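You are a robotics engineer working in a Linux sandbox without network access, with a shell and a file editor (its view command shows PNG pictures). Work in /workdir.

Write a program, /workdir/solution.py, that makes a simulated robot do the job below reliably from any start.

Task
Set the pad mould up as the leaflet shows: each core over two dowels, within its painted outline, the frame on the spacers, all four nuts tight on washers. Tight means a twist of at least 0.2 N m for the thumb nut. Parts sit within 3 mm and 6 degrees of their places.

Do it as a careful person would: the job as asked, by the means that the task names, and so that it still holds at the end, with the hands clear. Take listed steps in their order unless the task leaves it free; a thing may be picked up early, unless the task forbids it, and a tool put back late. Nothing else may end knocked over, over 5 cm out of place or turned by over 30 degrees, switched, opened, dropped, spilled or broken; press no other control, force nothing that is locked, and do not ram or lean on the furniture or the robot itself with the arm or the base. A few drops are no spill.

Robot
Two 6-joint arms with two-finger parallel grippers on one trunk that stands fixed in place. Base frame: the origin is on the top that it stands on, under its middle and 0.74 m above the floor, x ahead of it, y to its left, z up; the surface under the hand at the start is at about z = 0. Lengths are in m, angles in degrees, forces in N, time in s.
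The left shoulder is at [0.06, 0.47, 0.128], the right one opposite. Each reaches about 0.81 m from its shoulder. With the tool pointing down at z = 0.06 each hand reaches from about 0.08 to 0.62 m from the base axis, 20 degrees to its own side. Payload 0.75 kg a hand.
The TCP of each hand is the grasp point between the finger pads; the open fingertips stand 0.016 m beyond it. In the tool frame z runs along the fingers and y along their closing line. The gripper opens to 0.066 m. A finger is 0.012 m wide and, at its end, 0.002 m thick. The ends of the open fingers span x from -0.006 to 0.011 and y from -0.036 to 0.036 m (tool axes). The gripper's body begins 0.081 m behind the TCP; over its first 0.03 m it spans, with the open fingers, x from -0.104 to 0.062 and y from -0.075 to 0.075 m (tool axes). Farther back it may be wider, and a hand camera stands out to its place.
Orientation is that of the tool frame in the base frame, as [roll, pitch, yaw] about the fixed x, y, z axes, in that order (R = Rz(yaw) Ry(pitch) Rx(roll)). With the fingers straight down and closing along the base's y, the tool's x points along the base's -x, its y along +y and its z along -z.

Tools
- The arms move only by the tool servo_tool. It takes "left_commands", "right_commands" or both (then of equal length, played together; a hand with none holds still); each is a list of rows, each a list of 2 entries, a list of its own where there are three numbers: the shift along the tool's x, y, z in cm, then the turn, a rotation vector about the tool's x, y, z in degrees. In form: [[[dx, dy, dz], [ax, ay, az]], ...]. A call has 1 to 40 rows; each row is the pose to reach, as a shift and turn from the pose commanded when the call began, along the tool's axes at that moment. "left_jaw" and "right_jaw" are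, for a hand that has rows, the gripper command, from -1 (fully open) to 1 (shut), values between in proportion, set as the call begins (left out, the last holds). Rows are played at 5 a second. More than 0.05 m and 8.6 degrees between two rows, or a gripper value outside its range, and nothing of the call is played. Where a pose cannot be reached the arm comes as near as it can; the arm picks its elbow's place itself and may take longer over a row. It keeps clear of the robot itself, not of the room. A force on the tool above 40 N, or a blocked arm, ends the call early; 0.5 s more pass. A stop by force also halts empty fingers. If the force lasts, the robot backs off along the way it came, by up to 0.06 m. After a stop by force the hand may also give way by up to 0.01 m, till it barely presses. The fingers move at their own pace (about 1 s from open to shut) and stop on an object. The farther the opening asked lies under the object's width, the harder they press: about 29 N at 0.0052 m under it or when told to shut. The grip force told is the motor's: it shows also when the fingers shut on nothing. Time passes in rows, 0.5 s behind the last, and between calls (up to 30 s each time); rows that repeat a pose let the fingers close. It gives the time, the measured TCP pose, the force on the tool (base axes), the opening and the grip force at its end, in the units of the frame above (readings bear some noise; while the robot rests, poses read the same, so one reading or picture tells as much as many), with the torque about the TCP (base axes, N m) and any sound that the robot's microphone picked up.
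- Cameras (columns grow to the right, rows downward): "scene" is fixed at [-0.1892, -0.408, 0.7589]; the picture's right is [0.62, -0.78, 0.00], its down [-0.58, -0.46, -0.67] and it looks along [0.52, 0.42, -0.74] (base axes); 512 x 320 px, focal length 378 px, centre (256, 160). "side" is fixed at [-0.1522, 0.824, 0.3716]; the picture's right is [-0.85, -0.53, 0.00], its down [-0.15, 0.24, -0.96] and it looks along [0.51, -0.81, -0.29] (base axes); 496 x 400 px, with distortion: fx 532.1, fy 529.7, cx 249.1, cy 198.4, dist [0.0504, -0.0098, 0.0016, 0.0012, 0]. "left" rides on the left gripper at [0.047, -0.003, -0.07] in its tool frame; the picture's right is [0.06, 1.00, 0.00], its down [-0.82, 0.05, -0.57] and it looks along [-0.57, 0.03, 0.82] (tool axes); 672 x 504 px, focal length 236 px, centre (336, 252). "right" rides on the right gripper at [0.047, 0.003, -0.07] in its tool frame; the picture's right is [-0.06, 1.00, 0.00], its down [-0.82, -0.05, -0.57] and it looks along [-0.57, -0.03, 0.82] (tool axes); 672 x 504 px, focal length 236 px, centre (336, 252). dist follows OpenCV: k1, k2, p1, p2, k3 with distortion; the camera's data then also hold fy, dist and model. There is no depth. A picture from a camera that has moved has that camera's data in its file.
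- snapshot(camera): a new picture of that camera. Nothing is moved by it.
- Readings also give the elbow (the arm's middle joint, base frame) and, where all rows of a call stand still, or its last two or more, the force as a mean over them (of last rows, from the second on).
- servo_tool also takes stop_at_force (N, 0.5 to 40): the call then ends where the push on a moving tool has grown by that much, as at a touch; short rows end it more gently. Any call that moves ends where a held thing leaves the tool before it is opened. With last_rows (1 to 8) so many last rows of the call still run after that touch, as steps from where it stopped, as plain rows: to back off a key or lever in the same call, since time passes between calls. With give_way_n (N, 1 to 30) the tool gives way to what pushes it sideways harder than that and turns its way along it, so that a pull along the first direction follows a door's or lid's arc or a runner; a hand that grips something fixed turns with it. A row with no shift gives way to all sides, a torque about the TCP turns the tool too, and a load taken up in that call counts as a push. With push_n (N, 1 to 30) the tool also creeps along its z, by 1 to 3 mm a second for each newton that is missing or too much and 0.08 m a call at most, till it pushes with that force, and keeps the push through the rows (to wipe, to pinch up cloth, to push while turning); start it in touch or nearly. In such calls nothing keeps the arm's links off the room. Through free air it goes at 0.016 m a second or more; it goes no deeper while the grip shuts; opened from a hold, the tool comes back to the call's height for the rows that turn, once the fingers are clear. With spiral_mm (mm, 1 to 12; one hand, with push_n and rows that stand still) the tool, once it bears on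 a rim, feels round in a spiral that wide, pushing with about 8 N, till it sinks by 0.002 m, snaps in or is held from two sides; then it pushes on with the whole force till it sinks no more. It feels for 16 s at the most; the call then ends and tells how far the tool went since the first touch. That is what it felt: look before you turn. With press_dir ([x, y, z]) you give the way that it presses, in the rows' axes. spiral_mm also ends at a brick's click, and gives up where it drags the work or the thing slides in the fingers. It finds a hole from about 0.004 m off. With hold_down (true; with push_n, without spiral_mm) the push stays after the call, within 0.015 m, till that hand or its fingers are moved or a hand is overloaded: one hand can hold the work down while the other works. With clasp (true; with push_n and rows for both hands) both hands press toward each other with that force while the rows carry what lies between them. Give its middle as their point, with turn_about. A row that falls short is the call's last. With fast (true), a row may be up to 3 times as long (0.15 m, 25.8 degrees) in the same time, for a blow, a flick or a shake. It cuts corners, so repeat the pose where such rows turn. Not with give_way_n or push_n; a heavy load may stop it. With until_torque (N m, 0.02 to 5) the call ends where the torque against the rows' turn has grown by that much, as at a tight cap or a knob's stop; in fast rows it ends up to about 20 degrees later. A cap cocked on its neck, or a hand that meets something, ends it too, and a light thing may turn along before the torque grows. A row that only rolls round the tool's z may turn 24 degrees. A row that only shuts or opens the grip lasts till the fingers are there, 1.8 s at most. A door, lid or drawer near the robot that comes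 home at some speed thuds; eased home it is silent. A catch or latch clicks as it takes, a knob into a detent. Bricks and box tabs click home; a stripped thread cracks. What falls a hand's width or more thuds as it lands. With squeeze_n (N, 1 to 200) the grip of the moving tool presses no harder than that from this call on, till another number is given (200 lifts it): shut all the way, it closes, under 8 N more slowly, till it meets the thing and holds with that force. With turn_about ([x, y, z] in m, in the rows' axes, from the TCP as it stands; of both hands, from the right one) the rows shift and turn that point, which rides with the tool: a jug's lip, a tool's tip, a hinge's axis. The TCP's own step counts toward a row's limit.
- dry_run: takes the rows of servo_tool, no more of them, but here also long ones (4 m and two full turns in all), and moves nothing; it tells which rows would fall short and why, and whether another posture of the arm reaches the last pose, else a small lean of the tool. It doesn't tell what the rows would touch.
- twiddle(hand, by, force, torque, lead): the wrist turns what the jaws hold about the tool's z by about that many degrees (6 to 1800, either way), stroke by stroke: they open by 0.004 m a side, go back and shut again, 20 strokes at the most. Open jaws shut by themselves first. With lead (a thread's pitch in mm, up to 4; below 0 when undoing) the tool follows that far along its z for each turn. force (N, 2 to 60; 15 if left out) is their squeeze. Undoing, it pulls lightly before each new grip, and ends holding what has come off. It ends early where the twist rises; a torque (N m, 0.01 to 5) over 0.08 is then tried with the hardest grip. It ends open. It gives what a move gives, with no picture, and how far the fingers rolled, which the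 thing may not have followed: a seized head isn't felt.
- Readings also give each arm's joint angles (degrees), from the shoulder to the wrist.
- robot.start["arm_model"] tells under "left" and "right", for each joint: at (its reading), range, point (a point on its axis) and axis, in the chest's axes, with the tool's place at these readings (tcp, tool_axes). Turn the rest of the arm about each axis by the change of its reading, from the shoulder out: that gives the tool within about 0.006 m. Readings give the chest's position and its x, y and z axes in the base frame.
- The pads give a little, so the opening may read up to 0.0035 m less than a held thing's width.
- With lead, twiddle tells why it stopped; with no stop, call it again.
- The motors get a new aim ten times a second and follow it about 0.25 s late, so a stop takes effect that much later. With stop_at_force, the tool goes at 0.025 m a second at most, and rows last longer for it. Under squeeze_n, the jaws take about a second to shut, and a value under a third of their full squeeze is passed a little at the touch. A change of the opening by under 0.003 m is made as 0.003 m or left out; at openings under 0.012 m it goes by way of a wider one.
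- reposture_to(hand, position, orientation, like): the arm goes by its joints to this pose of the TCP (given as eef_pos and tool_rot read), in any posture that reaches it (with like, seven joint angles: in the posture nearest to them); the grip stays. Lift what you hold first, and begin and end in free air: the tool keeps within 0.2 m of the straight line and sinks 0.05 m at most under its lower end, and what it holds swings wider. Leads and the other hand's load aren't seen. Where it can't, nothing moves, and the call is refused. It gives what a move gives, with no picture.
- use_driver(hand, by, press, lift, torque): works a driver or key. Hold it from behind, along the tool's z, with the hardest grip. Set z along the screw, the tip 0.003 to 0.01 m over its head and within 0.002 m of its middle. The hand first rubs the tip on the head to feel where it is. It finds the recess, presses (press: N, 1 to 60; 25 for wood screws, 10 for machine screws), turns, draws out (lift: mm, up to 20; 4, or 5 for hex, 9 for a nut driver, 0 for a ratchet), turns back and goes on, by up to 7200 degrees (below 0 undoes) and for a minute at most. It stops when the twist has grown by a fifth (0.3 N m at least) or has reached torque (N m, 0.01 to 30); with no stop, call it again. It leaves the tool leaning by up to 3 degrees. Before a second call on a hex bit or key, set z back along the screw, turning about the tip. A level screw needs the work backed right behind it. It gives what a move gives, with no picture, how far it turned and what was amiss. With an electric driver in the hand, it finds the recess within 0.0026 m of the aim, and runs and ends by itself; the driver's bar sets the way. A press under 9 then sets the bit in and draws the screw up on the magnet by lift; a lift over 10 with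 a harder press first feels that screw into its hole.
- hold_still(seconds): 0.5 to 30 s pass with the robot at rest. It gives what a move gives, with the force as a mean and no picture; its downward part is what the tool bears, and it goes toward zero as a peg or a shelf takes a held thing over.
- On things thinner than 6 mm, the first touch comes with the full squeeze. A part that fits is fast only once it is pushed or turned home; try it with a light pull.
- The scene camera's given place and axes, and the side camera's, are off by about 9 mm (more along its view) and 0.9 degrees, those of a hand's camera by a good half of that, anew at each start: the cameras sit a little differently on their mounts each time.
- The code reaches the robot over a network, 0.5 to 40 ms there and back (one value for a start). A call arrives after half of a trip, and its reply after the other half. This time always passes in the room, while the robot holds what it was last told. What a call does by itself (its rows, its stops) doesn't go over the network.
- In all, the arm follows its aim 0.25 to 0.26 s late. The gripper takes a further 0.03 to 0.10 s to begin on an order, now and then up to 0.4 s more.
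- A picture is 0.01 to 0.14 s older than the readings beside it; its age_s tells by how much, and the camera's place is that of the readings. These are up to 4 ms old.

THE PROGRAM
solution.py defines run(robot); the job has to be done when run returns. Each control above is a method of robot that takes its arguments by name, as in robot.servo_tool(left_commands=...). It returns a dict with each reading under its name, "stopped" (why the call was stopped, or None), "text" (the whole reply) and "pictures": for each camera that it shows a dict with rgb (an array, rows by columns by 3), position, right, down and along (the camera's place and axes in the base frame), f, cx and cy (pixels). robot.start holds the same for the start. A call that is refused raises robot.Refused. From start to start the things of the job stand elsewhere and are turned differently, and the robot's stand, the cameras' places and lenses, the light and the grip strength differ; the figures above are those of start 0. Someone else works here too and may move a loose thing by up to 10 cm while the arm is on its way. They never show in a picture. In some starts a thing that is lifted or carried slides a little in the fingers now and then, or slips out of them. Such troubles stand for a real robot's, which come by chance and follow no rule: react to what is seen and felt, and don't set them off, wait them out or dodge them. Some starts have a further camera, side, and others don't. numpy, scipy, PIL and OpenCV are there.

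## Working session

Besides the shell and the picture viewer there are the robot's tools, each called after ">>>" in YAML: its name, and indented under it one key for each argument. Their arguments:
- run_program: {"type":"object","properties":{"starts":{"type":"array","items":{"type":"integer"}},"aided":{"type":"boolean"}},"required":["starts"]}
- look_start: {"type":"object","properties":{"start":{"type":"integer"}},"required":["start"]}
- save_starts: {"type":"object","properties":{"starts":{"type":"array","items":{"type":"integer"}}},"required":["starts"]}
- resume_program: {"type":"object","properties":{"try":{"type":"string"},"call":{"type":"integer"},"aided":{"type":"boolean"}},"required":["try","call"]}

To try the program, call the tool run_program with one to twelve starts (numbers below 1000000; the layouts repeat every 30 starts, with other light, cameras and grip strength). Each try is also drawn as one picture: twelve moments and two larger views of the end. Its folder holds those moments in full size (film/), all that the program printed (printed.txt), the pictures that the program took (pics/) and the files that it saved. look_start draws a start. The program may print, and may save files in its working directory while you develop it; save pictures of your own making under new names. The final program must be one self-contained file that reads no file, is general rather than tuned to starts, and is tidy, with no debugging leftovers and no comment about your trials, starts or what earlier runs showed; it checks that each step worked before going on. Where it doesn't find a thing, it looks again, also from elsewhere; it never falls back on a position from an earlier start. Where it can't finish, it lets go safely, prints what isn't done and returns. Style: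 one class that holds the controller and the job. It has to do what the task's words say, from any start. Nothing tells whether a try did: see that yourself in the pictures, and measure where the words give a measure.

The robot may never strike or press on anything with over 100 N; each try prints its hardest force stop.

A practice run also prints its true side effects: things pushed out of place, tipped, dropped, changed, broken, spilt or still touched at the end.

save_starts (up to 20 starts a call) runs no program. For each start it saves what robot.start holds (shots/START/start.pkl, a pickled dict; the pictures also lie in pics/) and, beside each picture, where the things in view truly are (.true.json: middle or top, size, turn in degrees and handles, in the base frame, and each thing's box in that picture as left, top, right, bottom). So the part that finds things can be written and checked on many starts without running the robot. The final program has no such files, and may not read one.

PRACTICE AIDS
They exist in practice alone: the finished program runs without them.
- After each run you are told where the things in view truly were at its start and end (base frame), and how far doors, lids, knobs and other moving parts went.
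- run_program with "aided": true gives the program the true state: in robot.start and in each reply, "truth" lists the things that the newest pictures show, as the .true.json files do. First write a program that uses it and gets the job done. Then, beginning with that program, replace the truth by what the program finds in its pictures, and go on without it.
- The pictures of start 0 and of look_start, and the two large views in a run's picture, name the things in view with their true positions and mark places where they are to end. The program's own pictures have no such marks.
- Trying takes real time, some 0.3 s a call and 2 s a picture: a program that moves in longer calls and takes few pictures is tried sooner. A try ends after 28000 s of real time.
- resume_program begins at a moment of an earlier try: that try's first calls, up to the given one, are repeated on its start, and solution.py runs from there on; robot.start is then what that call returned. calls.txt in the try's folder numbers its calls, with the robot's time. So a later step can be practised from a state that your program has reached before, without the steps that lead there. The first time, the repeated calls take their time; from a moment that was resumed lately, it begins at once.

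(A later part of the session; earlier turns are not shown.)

```bash
cd /workdir && cat src/a_geo.py src/d_job.py
```

```text
"""Sets up the pad mould: dowels, cores, spacers, clamp frame, washers and thumb nuts.

Lengths are in metres and angles in radians. Poses are 4 x 4 matrices in the base frame.
"""
from functools import partial

import cv2
import numpy as np
from scipy.optimize import least_squares
from scipy.spatial.transform import Rotation

MM, DEG = 1e-3, np.pi / 180
UP = np.array([0.0, 0.0, 1.0])
inv, norm = np.linalg.inv, np.linalg.norm


class Record:
    """A bundle of named values."""

    def __init__(self, **values):
        vars(self).update(values)


# ---------------------------------------------------------------------------------- geometry

def unit(v):
    return v / (norm(v, axis=-1, keepdims=True) + 1e-12)


def turn(v):
    """Rotation matrices of rotation vectors."""
    v = np.asarray(v, float)
    angle = norm(v, axis=-1)[..., None, None]
    K = (v @ np.cross(np.eye(3), np.eye(3)[:, None]).reshape(3, 9)).reshape(v.shape[:-1] + (3, 3))
    return np.eye(3) + np.sinc(angle / np.pi) * K + np.sinc(angle / np.pi / 2) ** 2 / 2 * K @ K


def about(axis, angle):
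    c, s = np.cos(angle), np.sin(angle)
    i, j = (axis + 1) % 3, (axis + 2) % 3
    R = np.zeros(np.shape(angle) + (3, 3))
    R[..., axis, axis], R[..., i, i], R[..., j, j], R[..., j, i], R[..., i, j] = 1, c, c, s, -s
    return R


def pose(p, R=np.eye(3)):
    T = np.zeros(np.broadcast_shapes(np.shape(p)[:-1], R.shape[:-2]) + (4, 4))
    T[..., :3, :3], T[..., :3, 3], T[..., 3, 3] = R, p, 1
    return T


def step(x):
    """Pose of a shift and a rotation vector."""
    return pose(x[..., :3], turn(x[..., 3:]))


def twist(T):
    """Shift and rotation vector of a pose."""
    return np.concatenate([T[..., :3, 3], Rotation.from_matrix(T[..., :3, :3]).as_rotvec()], -1)


def moved(T, P):
    return np.asarray(P) @ np.swapaxes(T[..., :3, :3], -1, -2) + (T[:3, 3] if T.ndim == 2 else T[..., None, :3, 3])


def shifted(T, shift):
    return pose(T[..., :3, 3] + shift, T[..., :3, :3])


def flat(x, y, z, yaw):
    return pose([x, y, z], about(2, yaw))


def heading(T):
    return np.arctan2(T[1, 0], T[0, 0])


def levelled(T):
    """The pose of a round thing, turned about its axis so that its y axis is level."""
    return pose(T[:3, 3], about(2, np.arctan2(T[1, 2], T[0, 2])) @ about(1, np.arccos(np.clip(T[2, 2], -1, 1))))


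def pointing(yaw, tilt):
    """Tool axes with level jaws; at yaw 0 the camera is on the -x side, and tilt raises it."""
    return about(2, yaw) @ about(1, tilt + np.pi)


# ---------------------------------------------------------------------------------- the robot

UPPER_ARM, FOREARM, HAND = np.array([0.0596, 0, 0.3]), 0.3, 0.1997
JOINT_LOW = np.array([-75.8, -32, 26, -125, 16, -168]) * DEG
JOINT_HIGH = np.array([75.8, 68, 150, 125, 120, 168]) * DEG
JOINT_PLAY = np.array([0.25, 0.68, 0.4, 0.09, 0.09, 0.3]) * DEG
JOINT_STIFFNESS = np.array([43, 265, 227, 10.4, 37, 10.4])
# Spread of the faults in the readings: joint zeros, sag, tool place, shoulder place.
FAULT_SPREAD = np.r_[[3 * DEG] * 6, [0.05] * 3, [0.7 * MM] * 3, [0.4 * DEG] * 3, [2 * MM] * 3]
FULL_OPEN = 66 * MM
CAMERA_MOUNT = {"left": step(np.r_[0.0473, -0.0028, -0.0700, np.array([-28.05, -26.45, 83.65]) * DEG]),
                "right": step(np.r_[0.0473, 0.0028, -0.0705, np.array([-26.85, -28.54, 90.21]) * DEG])}


def arm_points(q, shoulder):
    """Elbow, wrist and tool pose at joint angles q."""
    R = about(2, q[..., 0])
    elbow = shoulder + R @ about(1, q[..., 1]) @ UPPER_ARM
    R = R @ about(1, q[..., 1] + q[..., 2])
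    wrist = elbow + FOREARM * R[..., 2]
    R = R @ about(2, q[..., 3]) @ about(1, q[..., 4]) @ about(2, q[..., 5])
    return elbow, wrist, pose(wrist + HAND * R[..., 2], R)


def forward(q, shoulder):
    return arm_points(q, shoulder)[2]


def backward(T, shoulder):
    w = T[..., :3, 3] - HAND * T[..., :3, 2] - shoulder
    upper, kink = norm(UPPER_ARM), np.arctan2(UPPER_ARM[0], UPPER_ARM[2])
    bend = np.arccos(np.clip(((w ** 2).sum(-1) - upper ** 2 - FOREARM ** 2) / (2 * upper * FOREARM), -1, 1))
    waist = np.arctan2(w[..., 1], w[..., 0])
    lean = (np.arctan2(np.hypot(w[..., 0], w[..., 1]), w[..., 2])
            - np.arctan2(FOREARM * np.sin(bend), upper + FOREARM * np.cos(bend)))
    W = np.swapaxes(about(2, waist) @ about(1, lean + bend), -1, -2) @ T[..., :3, :3]
    return np.stack([waist, lean - kink, bend + kink, np.arctan2(W[..., 1, 2], W[..., 0, 2]),
                     np.arccos(np.clip(W[..., 2, 2], -1, 1)), np.arctan2(W[..., 2, 1], -W[..., 2, 0])], -1)


def joint_faults(q, faults):
    """True joint angles less their readings: zero errors, and sag under the arm's weight."""
    fore = FOREARM * np.sin(q[..., 1] + q[..., 2])
    hand = HAND * np.sin(q[..., 1] + q[..., 2] + q[..., 4])
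    none = 0 * fore
    levers = [none, faults[6] * (FOREARM * np.sin(q[..., 1]) + fore), faults[7] * fore, none, faults[8] * hand, none]
    return faults[:6] + np.stack(levers, -1)


def true_tool(q, shoulder, faults):
    return forward(q + joint_faults(q, faults), shoulder + faults[15:]) @ step(faults[9:15])


def joints_for(T, shoulder, faults):
    q = backward(T @ inv(step(faults[9:15])), shoulder + faults[15:])
    return q - joint_faults(q - joint_faults(q, faults), faults)


def lag_terms(q, sense):
    """What each joint's lag is made of: a fixed part, its friction's play, and what its weight adds."""
    lever = 0.306 * np.sin(q[..., 1] + 0.2) + 0.21 * np.sin(q[..., 1] + q[..., 2]) + 0.04 * np.sin(q[..., 1] + q[..., 2] + q[..., 4])
    load = (lever[..., None] - 0.4) * [0, 1, 0, 0, 0, 0]
    return np.stack([np.ones_like(q), sense * (1 + 1.67 * load), load], -1)


def least_lean(waist):
    """How far the upper arm may lean back without reaching far past the side of its own foot."""
    room = (0.105 - 0.025 * np.cos(waist)) / (np.abs(np.sin(waist)) + 1e-6) - 0.02
    return np.maximum(-np.arcsin(np.minimum(room / UPPER_ARM[2], 1)), JOINT_LOW[1])


def within_reach(q, margin=0.0):
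    return ((q > JOINT_LOW + margin) & (q < JOINT_HIGH - margin)).all(-1) & (q[..., 1] > least_lean(q[..., 0]) + margin)


def limited(q):
    """The nearest allowed joint angles, with the tool's direction and height kept as far as may be."""
    q = q + np.maximum(JOINT_LOW[2] - q[..., 2:3], 0) * [0, -0.5, 1, 0, -0.5, 0]
    q = q + np.maximum(least_lean(q[..., :1]) - q[..., 1:2], 0) * [0, 1, -1, 0, 0, 0]
    return np.clip(q, JOINT_LOW, JOINT_HIGH)


def hand_spheres(width):
    """The hand as spheres (x, y, z, radius) in the tool's axes."""
    spheres = []
    for z in (15, 12, 9, 5, 0, -6, -12, -19, -27, -36, -46, -58):
        back, front = -1 + 0.365 * (z - 16), np.interp(-z, [-16, 18, 45], [8, 15, 33])
        inner, outer = 0.1 * (16 - z), np.interp(-z, [-16, 18, 35, 50], [2, 16, 24, 28])
        r = (outer - inner) / 2
        for x in np.linspace(back + r, front - r, 3):
            spheres += [(x, side * (width / MM / 2 + inner + r), z, r) for side in (-1, 1)]
    spheres += [(x, y, -92, 18) for x in (-17, 18) for y in np.linspace(-60, 60, 7)]
    spheres += [(51, 0, -75, 14), (-55, 0, -122, 24)] + [(-88, y, -122, 27) for y in (-8, 8)]
    spheres += [(0, 0, z, 38) for z in (-130, -165, -200)]
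    return np.array(spheres) * MM


def distance_to(block, P):
    """Signed distance from points to a box or an upright cylinder."""
    over = np.abs(moved(inv(block.pose), P))
    if block.round:
        over = np.stack([np.hypot(over[..., 0], over[..., 1]), over[..., 2]], -1) - block.half[1:]
    else:
        over = over - block.half
    return norm(np.maximum(over, 0), axis=-1) + np.minimum(over.max(-1), 0)


# ---------------------------------------------------------------------------------- the job

HOVER = 0.04
RELAY_COST = 3.5
TWIST = 0.3
SEARCH = [r * MM * np.array([np.cos(a * DEG), np.sin(a * DEG), 0])
          for r, angles in ((0, (0, 0)), (1.6, (0, 180, 60, 240, 120, 300)), (3, (0, 180, 45, 225, 135, 315, 90, 270))) for a in angles]


class Trouble(Exception):
    """A step went wrong."""


class Stuck(Exception):
    """The job can't go on."""


class MouldSetter:
    """Drives both arms and does the job."""

    def __init__(self, robot):
        self.robot = robot
        self.left, self.right = self.arms = [self.new_arm(name) for name in ("left", "right")]
        self.read(robot.start)
        for arm in self.arms:
            arm.aim = forward(arm.q, arm.shoulder)
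        self.marks, self.things, self.missed, self.astray, self.filled = [], [], [], [], {}
        self.base, self.mould_lost = None, False
        self.leaflet = Record(kind=LEAFLET, pose=self.leaning_leaflet(0.45, 0.1))
        self.fixtures = [solid((4000, 4000, 1000), (0, 0, -1000), flat=True), solid((120, 120, 600), (-10, 0, 0), True)]
        self.fixtures += [solid((width, width, height), (*arm.shoulder[:2] / MM, 0), True)
                          for arm in self.arms for width, height in ((225, 25), (130, 170))]

    def new_arm(self, name):
        start = self.robot.start
        return Record(name=name, side=1 if name == "left" else -1,
                      shoulder=np.add(start["arm_model"][name]["point"][1], start["chest position"]),
                      mount=CAMERA_MOUNT[name], faults=np.zeros(len(FAULT_SPREAD)), load=None,
                      lag=np.c_[np.zeros(6), JOINT_PLAY, np.full(6, -2.7 * DEG)],
                      lag_spread=np.tile(np.diag([0.5, 0.1, 0.5]) ** 2, (6, 1, 1)))

    # ------------------------------------------------------------------------------ moving

    def read(self, reply):
        self.reply = reply
        for arm in self.arms:
            axes = Rotation.from_euler("xyz", reply[arm.name + "_tool_rot"], degrees=True).as_matrix()
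            arm.q = backward(pose(reply[arm.name + "_eef_pos"], axes), arm.shoulder)
            arm.width = reply[arm.name + "_width"]

    def tool(self, arm, q=None):
        return true_tool(arm.q if q is None else q, arm.shoulder, arm.faults)

    def joints(self, arm, T):
        return joints_for(T, arm.shoulder, arm.faults)

    def send(self, arm, aims, **options):
        """Plays commanded tool poses, one a row. Tells whether all of them ran."""
        for first in range(0, len(aims), 40):
            part = aims[first:first + 40]
            rows = (twist(inv(arm.aim) @ part).reshape(-1, 2, 3) * [[100], [1 / DEG]]).tolist()
            self.read(self.robot.servo_tool(**{arm.name + "_commands": rows}, **options))
            arm.aim = part[-1]
            if self.reply["stopped"] or "out of reach" in self.reply["text"]:
                self.stop = self.reply["stopped"] or "out of reach"
                self.anchor(arm)
                return False
        return True

    def anchor(self, arm):
        """Makes the commanded pose known again, after a call that has changed it by itself."""
        arm.aim = forward(arm.q + (arm.lag * lag_terms(arm.q, 0)).sum(-1), arm.shoulder)
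        try:
            self.read(self.robot.reposture_to(
                hand=arm.name, position=arm.aim[:3, 3].tolist(), like=self.reply[arm.name + "_joint angles"],
                orientation=Rotation.from_matrix(arm.aim[:3, :3]).as_euler("xyz", degrees=True).tolist()))
        except self.robot.Refused:
            pass

    def drive(self, arm, path, press=0.0, rest=0, **options):
        """Follows a path of joint angles, leading each joint by its sag and by its friction's play.

        press is a downward force that is built up along the way.
        """
        begin = arm.q
        steps = np.diff(path, axis=0, prepend=[begin])
        sense = np.clip(steps / (np.abs(steps).max(1, keepdims=True) + 1e-9)
                        * np.abs(path[-1] - begin).max() / (0.08 * DEG), -1, 1)
        aims = path + (arm.lag * lag_terms(path, sense)).sum(-1)
        if press:
            rise = (self.tool(arm, path[-1] + 1e-4 * np.eye(6))[:, 2, 3] - self.tool(arm, path[-1])[2, 3]) / 1e-4
            aims -= np.linspace(0, press, len(path) + 1)[1:, None] * rise / JOINT_STIFFNESS
        aims = forward(np.vstack([aims] + [aims[-1]] * rest), arm.shoulder)
        return self.send(arm, aims, **options)

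    def learn_lag(self, arm, begin, sense):
        """Updates each joint's sag and play from where a free move has left it."""
        travelled = (arm.q - begin) / DEG
        lag, terms = backward(arm.aim, arm.shoulder) - arm.q, lag_terms(arm.q, sense)
        for j, (h, spread) in enumerate(zip(terms, arm.lag_spread)):
            spread += np.diag([min(0.03 + 0.015 * norm(travelled), 0.5), 0.01, 0]) ** 2
            if abs(travelled[j]) > 0.15 and sense[j]:
                noise = min(0.1 + 0.01 * abs(travelled[j]), 0.25) * max(50 * DEG / arm.q[2], 1) ** 2
                gain = spread @ h / (h @ spread @ h + noise ** 2)
                arm.lag[j] += gain * np.clip(lag[j] - h @ arm.lag[j], -1.5 * DEG, 1.5 * DEG)
                spread -= np.outer(gain, h @ spread)
            else:
                slack, play = lag[j] - h[::2] @ arm.lag[j, ::2], abs(arm.lag[j, 1] * lag_terms(arm.q, 1)[j, 1])
                arm.lag[j, 0] += slack - np.clip(slack, -play, play)

    def follow(self, arm, path, rest=0):
        """A move through free air."""
        begin = arm.q
        if not self.drive(arm, path, rest=rest):
            raise Trouble(f"the {arm.name} arm stopped: {self.stop}")
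        self.learn_lag(arm, begin, np.sign(path[-1] - (path[-2] if len(path) > 1 else begin)))

    def paced(self, arm, path, speed):
        """Points along a path of joint angles, one a row, that start and end gently."""
        T = forward(path, arm.shoulder)
        hops = twist(inv(T[:-1]) @ T[1:])
        rows = np.maximum(norm(hops[:, :3], axis=1) / (0.2 * speed), norm(hops[:, 3:], axis=1) / (min(speed, 0.16) * 45 * DEG))
        rows = np.r_[0, np.cumsum(rows + 1e-9)]
        n = int(np.ceil(rows[-1] + min(rows[-1], 2)))
        beat = np.minimum(np.minimum(np.arange(n) + 1, n - np.arange(n)), 2) - 0.5
        beat = np.minimum(beat, 1) * np.where(np.arange(n) == n - 1, 0.6, 1)
        at = np.cumsum(beat) / beat.sum() * rows[-1]
        return np.stack([np.interp(at, rows, joint) for joint in path.T], 1)

    def straight(self, arm, goal):
        """Joint angles along the straight line from the tool to a pose."""
        T = self.tool(arm)
        return self.joints(arm, T @ step(np.linspace(0, 1, 12)[:, None] * twist(inv(T) @ goal)))

    def glide(self, arm, goal, speed=0.08, rest=0):
        self.follow(arm, self.paced(arm, self.straight(arm, goal), speed), rest)

    def settle(self, arm, goal, tolerance=0.6 * MM, point=(0, 0, 0), tries=5, height=1.5 * MM):
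        """Nudges the arm till a point of the tool is level with its place at the goal. Gives the miss."""
        for k in range(tries + 1):
            miss = moved(self.tool(arm), point) - moved(goal, point)
            if k == tries or (norm(miss[:2]) < tolerance and abs(miss[2]) < height):
                return miss
            self.glide(arm, goal, 0.02, rest=1)

    def grip(self, arm, width, **options):
        jaw = {arm.name + "_jaw": float(np.clip(1 - 2 * width / FULL_OPEN, -1, 1))}
        self.send(arm, arm.aim[None], **jaw, **options)

    def known(self, kind, placed=False):
        return [thing for thing in self.things if thing.kind is kind and thing.placed == placed]

    def obstacles(self, ignore=()):
        """The solids of everything known that isn't in a hand."""
        skipped = [*ignore, self.left.load, self.right.load]
        return self.fixtures + [Record(pose=thing.pose @ part.pose, half=part.half, round=part.round, flat=part.flat)
                                for thing in [self.leaflet, *self.things] if not any(thing is other for other in skipped)
                                for part in thing.kind.solids]

    def spheres(self, arm):
        """The hand and its load, as spheres in the tool's axes."""
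        spheres = hand_spheres(arm.width)
        if arm.load:
            spheres = np.vstack([spheres, np.c_[moved(arm.held, arm.load.kind.spheres[:, :3]), arm.load.kind.spheres[:, 3]]])
        return spheres

    def clearance(self, T, spheres, blocks):
        """The least gap between spheres that ride with the tool, at each pose T, and the blocks."""
        centres = moved(T, spheres[:, :3])
        low, high = centres.min((0, 1)) - 0.08, centres.max((0, 1)) + 0.08
        gap = np.full(len(T), 0.04)
        for solid in blocks:
            extent = np.abs(solid.pose[:3, :3]) @ solid.half
            if (solid.pose[:3, 3] + extent > low).all() and (solid.pose[:3, 3] - extent < high).all():
                gap = np.minimum(gap, (distance_to(solid, centres) - spheres[:, 3]).min(1))
        return gap

    def travel(self, arm, goal, speed=0.16, width=None):
        """Goes to a pose by the lowest arch that keeps the hand and its load clear of everything."""
        if width is not None and abs(arm.width - width) > 2 * MM:
            self.grip(arm, width)
        end, spheres, blocks = self.joints(arm, goal), self.spheres(arm), self.obstacles()
        s, options = np.linspace(0, 1, 41), []
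        for height in (0, 0.03, 0.06, 0.1, 0.15):
            ramp = 0.25 if height else 0
            across = np.clip((s - 0.6 * ramp) / (1 - 1.2 * ramp), 0, 1)
            path = arm.q + across[:, None] * (end - arm.q)
            arch = height * np.minimum(np.minimum(s, 1 - s) / 0.25, 1)
            T = forward(path, arm.shoulder)
            span = norm(T[:, :3, 3] - HAND * T[:, :3, 2] - arm.shoulder, axis=1)
            tip = arch / span * np.clip((span - 0.3) / 0.2, 0, 1)
            rest = arch / FOREARM * np.clip((0.5 - span) / 0.2, 0, 1)
            path[1:-1] = limited(path + np.c_[0 * s, -tip, -rest, 0 * s, tip + rest, 0 * s])[1:-1]
            gap = self.clearance(self.tool(arm, path), spheres, blocks)
            wanted = np.minimum(np.minimum(gap[0] - 2 * MM + 0.05 * s, gap[-1] - 2 * MM + 0.05 * (1 - s)), 0.022)
            options.append(((gap - wanted).min(), path))
            if options[-1][0] >= 0:
                break
        self.follow(arm, self.paced(arm, max(options, key=lambda option: option[0])[1], speed), rest=1)

    def park(self, arm):
        self.travel(arm, pose([0.37, arm.side * 0.41, 0.16], pointing(0, 0)))

    # ------------------------------------------------------------------------------ looking

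    def view_of(self, arm, picture):
        view = Record(arm=arm, q=arm.q, width=arm.width, rgb=picture["rgb"], linear=LINEAR[picture["rgb"]],
                      f=picture["f"], centre=np.array([picture["cx"], picture["cy"]]) - 0.5)
        return self.placed(view)

    def placed(self, view):
        view.camera = self.tool(view.arm, view.q) @ view.arm.mount
        view.free = unhidden(view, view.arm.mount, view.width)
        return view

    def look(self, arm):
        return self.view_of(arm, self.robot.snapshot(camera=arm.name)["pictures"][arm.name])

    def facing(self, arm, point, distance, axes):
        """Tool poses with these axes that show the point in the free part of the picture."""
        ray = arm.mount[:3, :3] @ unit(np.array([0, -0.58, 1]))
        return pose(point - axes @ (arm.mount[:3, 3] + distance * ray), axes)

    def find_mount(self, arm, views):
        """Finds where the camera sits on the hand, from the outline of the open fingers."""
        nominal = CAMERA_MOUNT[arm.name]
        edges = finger_edges(FULL_OPEN)
        edges[:, :3], edges[:, 3:6] = moved(inv(nominal), edges[:, :3]), edges[:, 3:6] @ nominal[:3, :3]
        rgb = np.mean([view.rgb for view in views], 0).astype(np.uint8)
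        view = Record(rgb=rgb, linear=LINEAR[rgb], f=views[0].f, centre=views[0].centre, camera=np.eye(4),
                      free=np.pad(np.ones(np.array(rgb.shape[:2]) - 8, bool), 4))
        shade = cv2.GaussianBlur(np.minimum(view.linear.mean(2) ** (1 / GAMMA), 0.3), (0, 0), 2)
        shifts, few = np.mgrid[-16:17, -16:17, -16:17].reshape(3, -1).T[::2] * MM, edges[::3]
        normals = unit(project(view, few[:, :3] + 1e-4 * few[:, 3:6])[0] - project(view, few[:, :3])[0])[:, ::-1] * [-1, 1]
        pixels = project(view, few[:, :3] + shifts[:, None])[0]
        score = (sample(shade, pixels + 3 * normals) - sample(shade, pixels - 3 * normals)).sum(1)
        fits = []
        for _ in range(4):
            shift = shifts[np.argmax(score)]
            score[norm(shifts - shift, axis=1) < 4 * MM] = -np.inf
            fits.append(fit([view], lambda eye: edges, pose(shift), [5 * MM] * 3 + [0.5 * DEG] * 3, (6, 4, 3, 2, 2)))
        arm.mount = nominal @ inv(max(fits, key=lambda found: found.score).pose)

    def mark(self, view, thing, found):
        """Notes a sighting of a level thing, for the arms' calibration."""
        spread = inv(found.information + np.diag([1e2] * 3 + [1] * 3)) * 0.3 + np.diag([0.4 * MM] * 3 + [0.1 * DEG] * 3) ** 2
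        self.marks.append(Record(arm=view.arm, q=view.q, thing=thing, seen=inv(view.camera) @ found.pose,
                                 weight=inv(np.linalg.cholesky(spread))))

    def calibrate(self):
        """Fits the faults of both arms' readings, and the places of the things sighted, to the sightings."""
        things = list({id(mark.thing): mark.thing for mark in self.marks}.values())
        n, sets = len(FAULT_SPREAD), []
        for k, arm in enumerate(self.arms):
            marks = [mark for mark in self.marks if mark.arm is arm]
            if marks:
                sets.append((k, arm, np.array([m.q for m in marks]), np.array([arm.mount @ m.seen for m in marks]),
                             np.array([m.weight for m in marks]),
                             [[thing is m.thing for thing in things].index(True) for m in marks]))

        def places(x):
            x = x[2 * n:].reshape(-1, 3) * 0.01
            return pose(np.c_[x[:, :2], [thing.pose[2, 3] for thing in things]], about(2, x[:, 2] * 10))

        def misfit(x):
            T, misses = places(x), [x[:2 * n], (x - start)[2 * n:] * 0.05]
            for k, arm, q, seen, weight, index in sets:
                tool = true_tool(q, arm.shoulder, x[k * n:k * n + n] * FAULT_SPREAD)
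                miss = (weight @ twist(inv(tool @ seen) @ T[index])[..., None])[..., 0]
                misses.append((miss / (1 + (miss ** 2).sum(1, keepdims=True) / 50) ** 0.4).ravel())
            return np.concatenate(misses)

        start = np.concatenate([arm.faults / FAULT_SPREAD for arm in self.arms]
                               + [[*thing.pose[:2, 3] / 0.01, heading(thing.pose) * 10] for thing in things])
        x = least_squares(misfit, start, method="lm", ftol=1e-4).x
        for k, arm in enumerate(self.arms):
            arm.faults = x[k * n:k * n + n] * FAULT_SPREAD
        for thing, T in zip(things, places(x)):
            thing.pose = T
```

```bash
cd /workdir && cat src/b_vis.py src/c_things.py
```

```text
# ---------------------------------------------------------------------------------- pictures

GAMMA = 2.2
LINEAR = (np.arange(256, dtype=np.float32) / 255) ** GAMMA
BRIGHT, ANY = np.ones(3) / 3, np.zeros(3)


def project(view, P):
    """Pixels and depths of points of the base frame."""
    P = moved(inv(view.camera), P)
    return P[..., :2] / np.maximum(P[..., 2:], 1e-3) * view.f + view.centre, P[..., 2]


def on_plane(view, pixels, z):
    rays = (np.asarray(pixels, float) - view.centre) / view.f @ view.camera[:3, :2].T + view.camera[:3, 2]
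    return view.camera[:3, 3] + rays * ((z - view.camera[2, 3]) / np.minimum(rays[..., 2:], -1e-3))


def sample(image, pixels):
    return cv2.remap(image, pixels.astype(np.float32), None, cv2.INTER_LINEAR, borderMode=cv2.BORDER_REPLICATE)


def in_sight(view, pixels, depth):
    u, v = np.moveaxis(np.clip(pixels, 0, np.array(view.free.shape[::-1]) - 1).astype(int), -1, 0)
    return view.free[v, u] & (depth > 0.02)


def outline(points, change=ANY, paint=0.0, closed=True):
    """Edge points as rows: place, tangent, the colour's change towards the outside, half width.

    The inside lies to the left of the tangent. A half width makes it a bright painted line.
    """
    tangents = np.roll(points, -1, 0) - np.roll(points, 1, 0) if closed else np.gradient(points, axis=0)
    return np.c_[points, unit(tangents), np.tile(np.r_[change, paint], (len(points), 1))]


def reposed(edges, T):
    return np.c_[moved(T, edges[:, :3]), edges[:, 3:6] @ T[:3, :3].T, edges[:, 6:]]


def line(a, b, change=ANY, spacing=4 * MM):
    n = max(2, int(norm(np.subtract(b, a)) / spacing))
    return outline(np.linspace(a, b, 2 * n + 1)[1::2], change, closed=False)


def circle(centre, radius, change=ANY, n=16):
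    a = np.arange(n) * 2 * np.pi / n
    return outline(centre + radius * np.c_[np.cos(a), np.sin(a), 0 * a], change)


def rectangle(size, z, change=ANY, spacing=5 * MM):
    corners = np.array([(-1, -1), (1, -1), (1, 1), (-1, 1)]) * np.array(size[:2]) / 2
    return np.vstack([line([*corners[i - 1], z], [*corners[i], z], change, spacing) for i in range(4)])


def find_edges(view, T, edges, reach):
    """Looks across each edge point of a shape at pose T, up to reach pixels, for that edge."""
    pixels, depth = project(view, moved(T, edges[:, :3]))
    keep = in_sight(view, pixels, depth)
    edges, pixels = edges[keep], pixels[keep]
    if not len(edges):
        return Record(points=edges[:, :3], normals=pixels, pixels=pixels, strength=depth[keep], total=0)
    along = unit(project(view, moved(T, edges[:, :3] + 1e-4 * edges[:, 3:6]))[0] - pixels)
    normals = along[:, ::-1] * [-1, 1]
    offsets = np.arange(-reach - 2.5, reach + 2.6, 0.5)

    def slope(shift):
        at = pixels[:, None] + (offsets + shift)[..., None] * normals[:, None]
        profile = sum(sample(view.linear, at + k * along[:, None]) for k in (-1, 0, 1)) / 3
        profile = cv2.GaussianBlur(profile, (7, 1), 1.2)
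        rise = profile[:, 6:-2] - profile[:, 2:-6]
        signed = (rise * edges[:, None, 6:9]).sum(2)
        return np.where(edges[:, 6:9].any(1)[:, None], signed, norm(rise, axis=2) / 3 ** 0.5), profile

    score, profile = slope(0)
    if edges[:, 9].any():
        beside = project(view, moved(T, edges[:, :3] + np.cross(edges[:, 3:6], UP) * edges[:, 9:]))[0]
        half = np.maximum(np.abs(((beside - pixels) * normals).sum(1)), 1)[:, None]
        before, after = slope(-half)[0], -slope(half)[0]
        score = np.where(edges[:, 9:] > 0, (before + after) / 2 - 0.1 * np.abs(before - after), score)
    offsets, rows = offsets[4:-4], np.arange(len(edges))
    seen = score * 255 / GAMMA * (profile[:, 4:-4].mean(2) + 0.004) ** (1 / GAMMA - 1)
    near = np.sqrt(np.maximum(seen, 0)) * np.exp(-0.5 * (offsets / (reach + 0.5)) ** 2)
    peaks = (score[:, 1:-1] >= score[:, :-2]) & (score[:, 1:-1] >= score[:, 2:])
    i = np.argmax(near[:, 1:-1] * peaks, 1) + 1
    a, b, c = score[rows, i - 1], score[rows, i], score[rows, i + 1]
    offset = offsets[i] + 0.25 * (a - c) / np.minimum(a - 2 * b + c, -1e-9)
    ok = peaks[rows, i - 1] & (seen[rows, i] > 3.5)
    return Record(points=edges[ok, :3], normals=normals[ok], pixels=(pixels + offset[:, None] * normals)[ok],
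                  strength=seen[rows, i][ok], total=len(edges))


def fit(views, shape, start, spread, reaches=(6, 3, 2), pivot=None):
    """The pose near start at which the shape's edges lie best on those in the views.

    shape gives its edges as seen from a place in its own axes; spread tells how far the pose may
    be off along and about these axes, or those of the pivot. share is the part of the edges in
    sight that were matched.
    """
    if pivot is not None:
        local = inv(pivot) @ start
        found = fit(views, lambda eye: reposed(shape(moved(inv(local), eye)), local), pivot, spread, reaches)
        found.pose = found.pose @ local
        return found
    T, prior = start, np.diag(1 / np.maximum(spread, 1e-6) ** 2)
    for reach in reaches:
        found = [find_edges(view, T, shape((inv(T) @ view.camera)[:3, 3]), reach) for view in views]
        strength = np.concatenate([edges.strength for edges in found])
        for k in range(4):
            misses, slopes = [], []
            for view, edges in zip(views, found):
                M = inv(view.camera) @ T
                P = moved(M, edges.points)
                ray = P[:, :2] / P[:, 2:]
                misses.append(((edges.pixels - view.centre - view.f * ray) * edges.normals).sum(1))
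                push = np.c_[edges.normals, -(edges.normals * ray).sum(1)] * view.f / P[:, 2:] @ M[:3, :3]
                slopes.append(np.c_[push, np.cross(edges.points, push)])
            miss, J = np.concatenate(misses), np.vstack(slopes)
            weight = np.minimum(strength / 12, 1) / (1 + (miss / max(0.7, reach * 0.6 ** (k + 1))) ** 2) ** 2
            information = J.T @ (J * weight[:, None])
            pull = J.T @ (weight * miss) - prior @ twist(inv(start) @ T)
            T = T @ step(np.linalg.solve(information + prior, pull))
    total = sum(edges.total for edges in found)
    good = np.abs(miss) < 0.7
    return Record(pose=T, information=information, count=good.sum(), share=good.sum() / max(total, 1), total=total,
                  score=(np.minimum(strength / 12, 1) * np.exp(-(miss / 0.7) ** 2)).sum() / max(total, 1))


class EdgeMap:
    """The level edges on which several views agree, height by height, over a region of the table."""

    def __init__(self, views, region, margin, size, blur):
        self.views, self.size, self.blur, self.rim, self.levels = views, size, blur, int(margin / size) + 2, {}
        x, y = (np.arange(low - self.rim * size, high + self.rim * size, size) for low, high in (region[:2], region[2:]))
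        self.grid = np.dstack([*np.meshgrid(x, y), np.zeros((len(y), len(x)))])
        self.places = self.grid[self.rim:-self.rim, self.rim:-self.rim]

    def from_above(self, view, z):
        """What the view shows at each point of the grid at height z, and whether it shows that point well."""
        pixels, depth = project(view, self.grid + UP * z)
        steep = norm(self.grid[..., :2] - view.camera[:2, 3], axis=2) < 1.6 * (view.camera[2, 3] - z)
        image = sample(cv2.GaussianBlur(view.rgb, (0, 0), 0.5 * self.size / MM), pixels).astype(np.float32)
        return image, in_sight(view, pixels, depth) & steep

    def streaks(self, z, count, allowed=1):
        """Poses of lying pins at height z, best first, each with how much its bright streak stands out."""
        total, weight = 0, 0.3
        for view in self.views:
            image, seen = self.from_above(view, z)
            shade, seen = np.log(image.mean(2) + 20), seen.astype(np.float32)
            around = cv2.GaussianBlur(shade * seen, (0, 0), 12) / (cv2.GaussianBlur(seen, (0, 0), 12) + 1e-6)
            total, weight = total + (shade - around) * seen, weight + seen
        yaws, cells, scores = np.arange(0, 180, 10) * DEG, (self.places - self.grid[0, 0])[..., :2] / self.size, []
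        for yaw in yaws:
            axes = about(2, yaw)[:2, :2]
            kernel = np.exp(-(((np.mgrid[-7:8, -7:8].T @ axes) / [5, 1.5]) ** 4).sum(2))
            shade = cv2.filter2D(total / weight, -1, kernel / kernel.sum())
            steps = [sample(shade, cells + axes @ [a, 0]) - sample(shade, cells + axes @ beside)
                     for a in (-6, 6) for beside in ([a, 5], [a, -5], [3 * a, 0])]
            scores.append(0.8 * np.min(steps, 0) + 0.2 * np.minimum(steps, 2 * np.min(steps, 0)).mean(0))
        score, found = (np.max(scores, 0) * allowed).astype(np.float32), []
        for _ in range(count):
            _, best, _, (u, v) = cv2.minMaxLoc(score)
            yaw = yaws[np.argmax([one[v, u] for one in scores])]
            found.append((best, pose(self.places[v, u] + UP * z, about(2, yaw) @ about(1, np.pi / 2))))
            cv2.circle(score, (u, v), 12, 0, -1)
        return found

    def level(self, z):
        """Complex numbers: their size is an edge's strength, their angle twice its direction."""
        if z not in self.levels:
            total, count = 0, 0.7
            for view in self.views:
                image, seen = self.from_above(view, z)
                slope = cv2.Sobel(image, -1, 0, 1) - 1j * cv2.Sobel(image, -1, 1, 0)
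                field = (slope ** 2).mean(2) + 1e-6
                total = total + field / np.abs(field) * np.clip(np.abs(field) ** 0.5 / 32 - 0.25, 0, 1) * seen
                count = count + seen
            field = total / count
            self.levels[z] = [cv2.GaussianBlur(part.astype(np.float32), (0, 0), self.blur) for part in (field.real, field.imag)]
        return self.levels[z]

    def match(self, edges, T):
        """How well a shape at pose T matches, on the whole and on its worst side, when shifted to each place."""
        points, tangents = moved(T, edges[:, :3]), edges[:, 3:6] @ T[:3, :3].T
        ways = (tangents[:, 0] + 1j * tangents[:, 1]) * np.exp(-1j * np.arctan2(-T[0, 1], T[1, 1]))
        sides = np.round(np.angle(ways) / (np.pi / 2)).astype(int) % 4
        rows, columns = self.places.shape[:2]
        totals = np.zeros((4, rows, columns), np.float32)
        for point, way, side in zip(points, (tangents[:, 0] + 1j * tangents[:, 1]) ** 2, sides):
            u, v = np.round(point[:2] / self.size).astype(int) + self.rim
            for field, weight in zip(self.level(round(point[2] / (3 * MM)) * 3 * MM), (way.real, way.imag)):
                totals[side] += field[v:v + rows, u:u + columns] * float(weight)
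        return totals.sum(0) / len(edges) + np.min([total / max((sides == k).sum(), 1) for k, total in enumerate(totals)], 0)

    def search(self, shape, poses, count, apart, allowed=lambda T: 1):
        """The likeliest places for a shape that lies as one of the poses does, best first."""
        found = []
        for T in poses:
            edges = shape(moved(inv(T), UP * 10))
            score = self.match(edges[::max(1, len(edges) // 60)], T) * allowed(T)
            for _ in range(count // 2):
                _, best, _, (u, v) = cv2.minMaxLoc(score)
                found.append((best, shifted(T, self.places[v, u])))
                score = cv2.circle(score, (u, v), int(apart / self.size), 0, -1)
        corners, chosen = edges[::max(1, len(edges) // 8), :3], []
        for best, T in sorted(found, key=lambda item: -item[0]):
            if len(chosen) < count and best > 0 and all(
                    norm(moved(T, corners) - moved(other, corners), axis=1).max() > apart for other in chosen):
                chosen.append(T)
        return chosen


def finger_edges(width):
    """The straight edges of both fingers that the hand's camera sees against the background."""
    lines = np.array([[(8.89, 2.18, 13.28), (14.46, 14.53, -14.6)], [(2, 0, 14.81), (6, 0, 14.79)],
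                      [(-24.16, 6.31, -48.02), (-1.97, 0.08, 12.7)]]) * MM + [0, width / 2, 0]
    return np.vstack([line(*(ends * [1, side, 1])[::-side], BRIGHT, 1.4 * MM) for side in (-1, 1) for ends in lines])


def unhidden(view, mount, width):
    """The pixels that the fingers leave free."""
    shape = np.array([(-35, 9, -75), (-0.8, -0.3, 16), (8.3, -0.3, 16), (15.1, 16, -18), (16, 60, -38),
                      (14, 90, -50), (-35, 90, -100)]) * MM + [0, width / 2, 0]
    hidden = np.zeros(view.rgb.shape[:2], np.uint8)
    for side in (-1, 1):
        pixels = project(view, moved(view.camera @ inv(mount), shape * [1, side, 1]))[0]
        cv2.fillPoly(hidden, [np.clip(pixels, -9000, 9000).astype(np.int32)], 1)
    hidden[[0, -1]] = hidden[:, [0, -1]] = 1
    return cv2.dilate(hidden, np.ones((7, 7), np.uint8)) == 0


def without(view, things):
    """The view with what these things hide left out."""
    def covered(points, convex=False):
        pixels = np.clip(project(view, moved(thing.pose, points))[0], -9000, 9000).astype(np.int32)
        return cv2.fillPoly(np.zeros(view.free.shape, np.uint8), [cv2.convexHull(pixels) if convex else pixels], 1)

    free = view.free
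    for thing in things:
        hidden = covered(thing.kind.cloud, True)
        for window in thing.kind.windows:
            hidden &= ~(covered(window) & covered(window - UP * thing.kind.rise))
        free = free & (cv2.dilate(hidden, np.ones((3, 3), np.uint8)) == 0)
    return Record(**{**vars(view), "free": free})


def silhouette(cloud, eye, change=ANY, n=48):
    """The edge points of a convex body, given by points on its surface, as seen from the eye."""
    ahead = unit(cloud.mean(0) - eye)
    right = unit(np.cross(ahead, np.eye(3)[np.argmin(np.abs(ahead))]))
    seen = (cloud - eye) @ np.c_[right, np.cross(ahead, right), ahead]
    seen = seen[:, :2] / seen[:, 2:]
    hull = cv2.convexHull(seen.astype(np.float32), clockwise=True, returnPoints=False)[:, 0]
    hull = np.r_[hull, hull[0]]
    length = np.r_[0, np.cumsum(norm(np.diff(seen[hull], axis=0), axis=1))]
    at = (np.arange(n) + 0.5) / n * length[-1]
    points, before, after = (np.stack([np.interp(at + d, length, c, period=length[-1]) for c in cloud[hull].T], 1)
                             for d in np.array([0, -0.3, 0.3]) * length[-1] / n)
    return np.c_[points, unit(after - before), np.tile(np.r_[change, 0], (n, 1))]


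# ---------------------------------------------------------------------------------- the things

PINCH, FIRM_PINCH = np.array([3, 0, 11]) * MM, np.array([3.2, 0, 13.5]) * MM


def smooth_loop(points, n=96):
    loop = np.fft.irfft(np.fft.rfft(points, axis=0), n, axis=0) * n / len(points) * MM
    return np.c_[loop, np.zeros(n)]


def mirrored(loop):
    return loop[::-1] * [-1, 1, 1]


def widened(loop, margin):
    return loop + margin * np.cross(outline(loop)[:, 3:6], UP)


def solid(size, at=(0, 0, 0), round=False, flat=False):
    """A box or an upright cylinder, by its size and the middle of its bottom in mm. Things can lie on a flat one."""
    return Record(pose=pose((np.array(at) + UP * size[2] / 2) * MM), half=np.array(size) * MM / 2, round=round, flat=flat)


def new_kind(name, edges, solids, **more):
    """A kind of thing: its edges as seen from a place in its own axes, its solids, and spheres that fill them."""
    spheres = []
    for part in solids:
        r = part.half.min()
        steps = [np.linspace(r - half, half - r, 1 + int(np.ceil((half - r) / (8 * MM)))) for half in part.half]
        spheres += [(*point, r) for point in moved(part.pose, np.array(np.meshgrid(*steps)).reshape(3, -1).T)]
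    return Record(**{"round": False, "least_score": 0.38, "windows": (), "close_edges": edges, "symmetries": np.eye(4)[None], **more},
                  name=name, edges=edges, solids=solids, spheres=np.array(spheres))


def grasps(holds, spins, pitches, pinch=PINCH):
    """Tool poses, in a thing's axes, that pinch it at one of the points given in mm."""
    return np.array([pose(np.array(hold) * MM, pointing(spin * DEG, pitch * DEG)) @ pose(-pinch)
                     for hold in holds for spin in spins for pitch in pitches])


def plate(name, size, edges, solids=(), **more):
    """A flat kind of thing. Its origin is the middle of its top face."""
    edges = np.vstack(edges)
    return new_kind(name, lambda eye: edges, [solid(size, (0, 0, -size[2]), flat=name != "leaflet"), *solids],
                    size=np.array(size) * MM, rise=size[2] * MM,
                    cloud=(np.mgrid[:2, :2, :2].reshape(3, -1).T - [0.5, 0.5, 1]) * size * MM, **more)


def turned(name, profile, bore, holds, leans, coloured, pinch=PINCH):
    """A round kind of part, from radii and heights in mm. Its origin is its middle, z its axis.

    It is pinched at the heights in holds and may be found at these leans. coloured tells which
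    colours can be its own.
    """
    radius, rise = np.max(profile, 0)
    rims = [circle(UP * z * MM, r * MM, n=32) for r, z in profile]
    cloud = np.vstack(rims)[:, :3]

    def close_edges(eye):
        found = [silhouette(cloud, eye, n=40)]
        for rim, shoulder in ((rims[0], rims[1]), (rims[-1], rims[-2])):
            if (eye[2] - rim[0, 2]) * np.sign(rim[0, 2]) > 0.3 * norm(eye):
                front = ((eye - 2 * rim[:, :3])[:, :2] * rim[:, :2]).sum(1) > 0
                found += [rim[front][::2], circle(UP * rim[0, 2], bore * MM, n=12)] if bore else [rim, shoulder[front]]
        return np.vstack(found)

    def edges(eye):
        if bore:
            return close_edges(eye)
        # A solid steel pin mirrors its surroundings: from afar only its end shows well.
        return circle(UP * np.sign(eye[2]) * (rise - 0.5) * MM, (radius - 0.42) * MM)

    ends = [0, np.pi] if profile[0][0] == profile[-1][0] else [0]
    return new_kind(name, edges, [solid((2 * radius, 2 * radius, 2 * rise), (0, 0, -rise), True)], round=True,
                    radius=radius * MM, rise=rise * MM, width=2 * radius * MM, cloud=cloud, leans=np.array(leans) * DEG,
                    close_edges=close_edges, coloured=coloured, face=circle(UP * (rise - 1) * MM, (bore + radius) / 2 * MM, n=12)[:, :3],
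                    symmetries=np.array([pose(0 * UP, about(1, end) @ about(2, spin * DEG))
                                         for end in ends for spin in range(0, 360, 15)]),
                    grasps=grasps(np.outer(holds, UP), [0], range(-135, 136, 5), pinch))


def core(name, side):
    """A pad core. Its origin lies in its bottom face, between its holes."""
    foot, crown = widened(PAINTED, -1.6 * MM) - CORE_PLACE, np.array([-0.9, 11, 0]) * MM
    cloud = np.vstack([crown + (foot - crown) * scale + UP * z * MM for z, scale in (
        (0, 1), (18, 1), (23, 0.967), (27, 0.89), (30, 0.8), (33, 0.665), (35, 0.35), (36, 0.1))]) * [side, 1, 1]
    solids = [solid((size, size, height), (x * side, y, 0), True)
              for size, height, x, y in ((52, 33, 0, 22), (52, 33, 0, 2), (42, 30, 1.5, -17), (26, 26, 5, -37))]
    return new_kind(name, lambda eye: silhouette(cloud, eye, n=80), solids, rise=0, width=51 * MM, cloud=cloud,
                    least_score=0.21,
                    grasps=grasps([(-0.6 * side, 11, 11)], [-90, 90], range(-45, 46, 5)))


def steely(r, g, b):
    return (np.abs(r - b) < 0.09 * (r + g + b)) & (2 * g - r - b < 0.08 * (r + g + b)) & (g > 65)


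def black(r, g, b):
    return r + g + b < 190


def brassy(r, g, b):
    return (r - b > 0.15 * (r + g + b)) & (g - b > 0.55 * (r - b))


PAINTED = smooth_loop([
    (-40.87, 51.59), (-51.47, 49.23), (-60.55, 43.46), (-67.71, 35.41), (-72.59, 25.85), (-75.11, 15.46),
    (-75.42, 4.79), (-73.87, -5.65), (-70.77, -15.81), (-66.44, -25.45), (-61.08, -34.43), (-54.75, -42.61),
    (-46.31, -49.89), (-37.21, -50.58), (-31.47, -42.2), (-28.58, -32.06), (-26.39, -21.92), (-24.43, -11.4),
    (-22.73, -0.97), (-21.38, 9.61), (-20.7, 20.09), (-21.22, 30.64), (-24.04, 40.77), (-30.74, 48.72)])
WINDOW = widened(PAINTED, 2 * MM)
CORE_PLACE = np.array([-47.5, 0.2, 0]) * MM
HOLES = np.array([(-47, 24, 0), (-45, -18, 0), (47, 24, 0), (45, -18, 0)]) * MM
STUDS = np.array([(-102, -50, 0), (102, 50, 0), (102, -50, 0), (-102, 50, 0)]) * MM
STUD_HEIGHT, PEG_HEIGHT = 37 * MM, 7 * MM
PEGS, CUPS = (np.array([(x, y, 0) for y in (-81.2, -27.1, 27.1, 81.2)]) * MM for x in (-32, 96.4))
GREEN = np.array([0.8, -0.8, 0])

BASE = plate("mould base", (240, 140, 20),
             [outline(loop + UP * 0.6 * MM, BRIGHT, 0.8 * MM) for loop in (PAINTED, mirrored(PAINTED))]
             + [rectangle((0.24, 0.14), 0)] + [circle(hole, 5.5 * MM, BRIGHT) for hole in HOLES],
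             [solid((8, 8, STUD_HEIGHT / MM), stud / MM, True) for stud in STUDS])
FRAME = plate("clamp frame", (240, 140, 6),
              [outline(WINDOW), outline(mirrored(WINDOW)), rectangle((0.24, 0.14), 0)] + [circle(stud, 4.8 * MM) for stud in STUDS],
              [solid((12, 50, 41))], windows=(WINDOW, mirrored(WINDOW)), width=12 * MM, grasps=grasps([(0, 0, 20)], [-90, 90], range(-30, 31, 5)))
RACK = plate("board of small parts", (270, 220, 8),
             [rectangle((0.27, 0.22), 0, GREEN)] + [circle(cup + UP * 10 * MM, r * MM, n=12) for cup in CUPS for r in (5.7, 9.8)],
             [solid((20, 20, 10), cup / MM, True) for cup in CUPS] + [solid((14, 14, 7), peg / MM, True) for peg in PEGS])
BOARD = plate("board of large parts", (270, 280, 8), [rectangle((0.27, 0.28), 0, GREEN)])
LEAFLET = plate("leaflet", (300, 420, 60), [rectangle((0.3, 0.42), 0, ANY, 0.01)])
CORES = core("left pad core", 1), core("right pad core", -1)
DOWEL = turned("dowel", [(3.6, -13.5), (4.92, -11.6), (4.92, 11.6), (3.6, 13.5)], 0, [8.5, 3], [0], steely)
SPACER = turned("spacer", [(8.65, -6), (8.65, 6)], 4.5, [1.5], [0, 38, 90], black)
WASHER = turned("washer", [(11.65, -3), (11.65, 3)], 4.35, [1], [0, 25], steely)
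NUT = turned("thumb nut", [(7.5, -7), (13, -3), (13, 6.4), (12.6, 7)], 4.35, [2], [0, 42, 90, 180], brassy, PINCH * [0.3, 1, 1])
STUD_TOP = np.vstack([circle(UP * STUD_HEIGHT + UP * z * MM, r * MM, n=24)[:, :3] for r, z in ((3, 0), (4, -1), (4, -11))])
THREAD_PITCH, NUT_SEAT = 1.25 * MM, 30.4 * MM


def stud_edges(stud, eye):
    edges = silhouette(STUD_TOP + stud, eye, n=32)
    return edges[edges[:, 2] > STUD_HEIGHT - 10.5 * MM]


def place(kind, at, height, depth, guide=None):
    """A place in the base's axes. A part goes in by depth; guide gives the edges of its hole or stud."""
    return Record(kind=kind, pose=pose(at + UP * height * MM), depth=depth * MM, guide=guide and partial(guide, at))


PLACES = ([place(DOWEL, hole, 1, 12.5, lambda hole, eye: circle(hole, 5.5 * MM, BRIGHT, 24)) for hole in HOLES]
          + [place(kind, CORE_PLACE * [side, 1, 1], 0, 16.5) for kind, side in zip(CORES, (1, -1))]
          + [place(SPACER, stud, 6, 37, stud_edges) for stud in STUDS]
          + [place(FRAME, 0 * UP, 18, 25)]
          + [place(WASHER, stud, 20.6, 19.4, stud_edges) for stud in STUDS]
          + [place(NUT, stud, 37.7, 6.3, stud_edges) for stud in STUDS])
```

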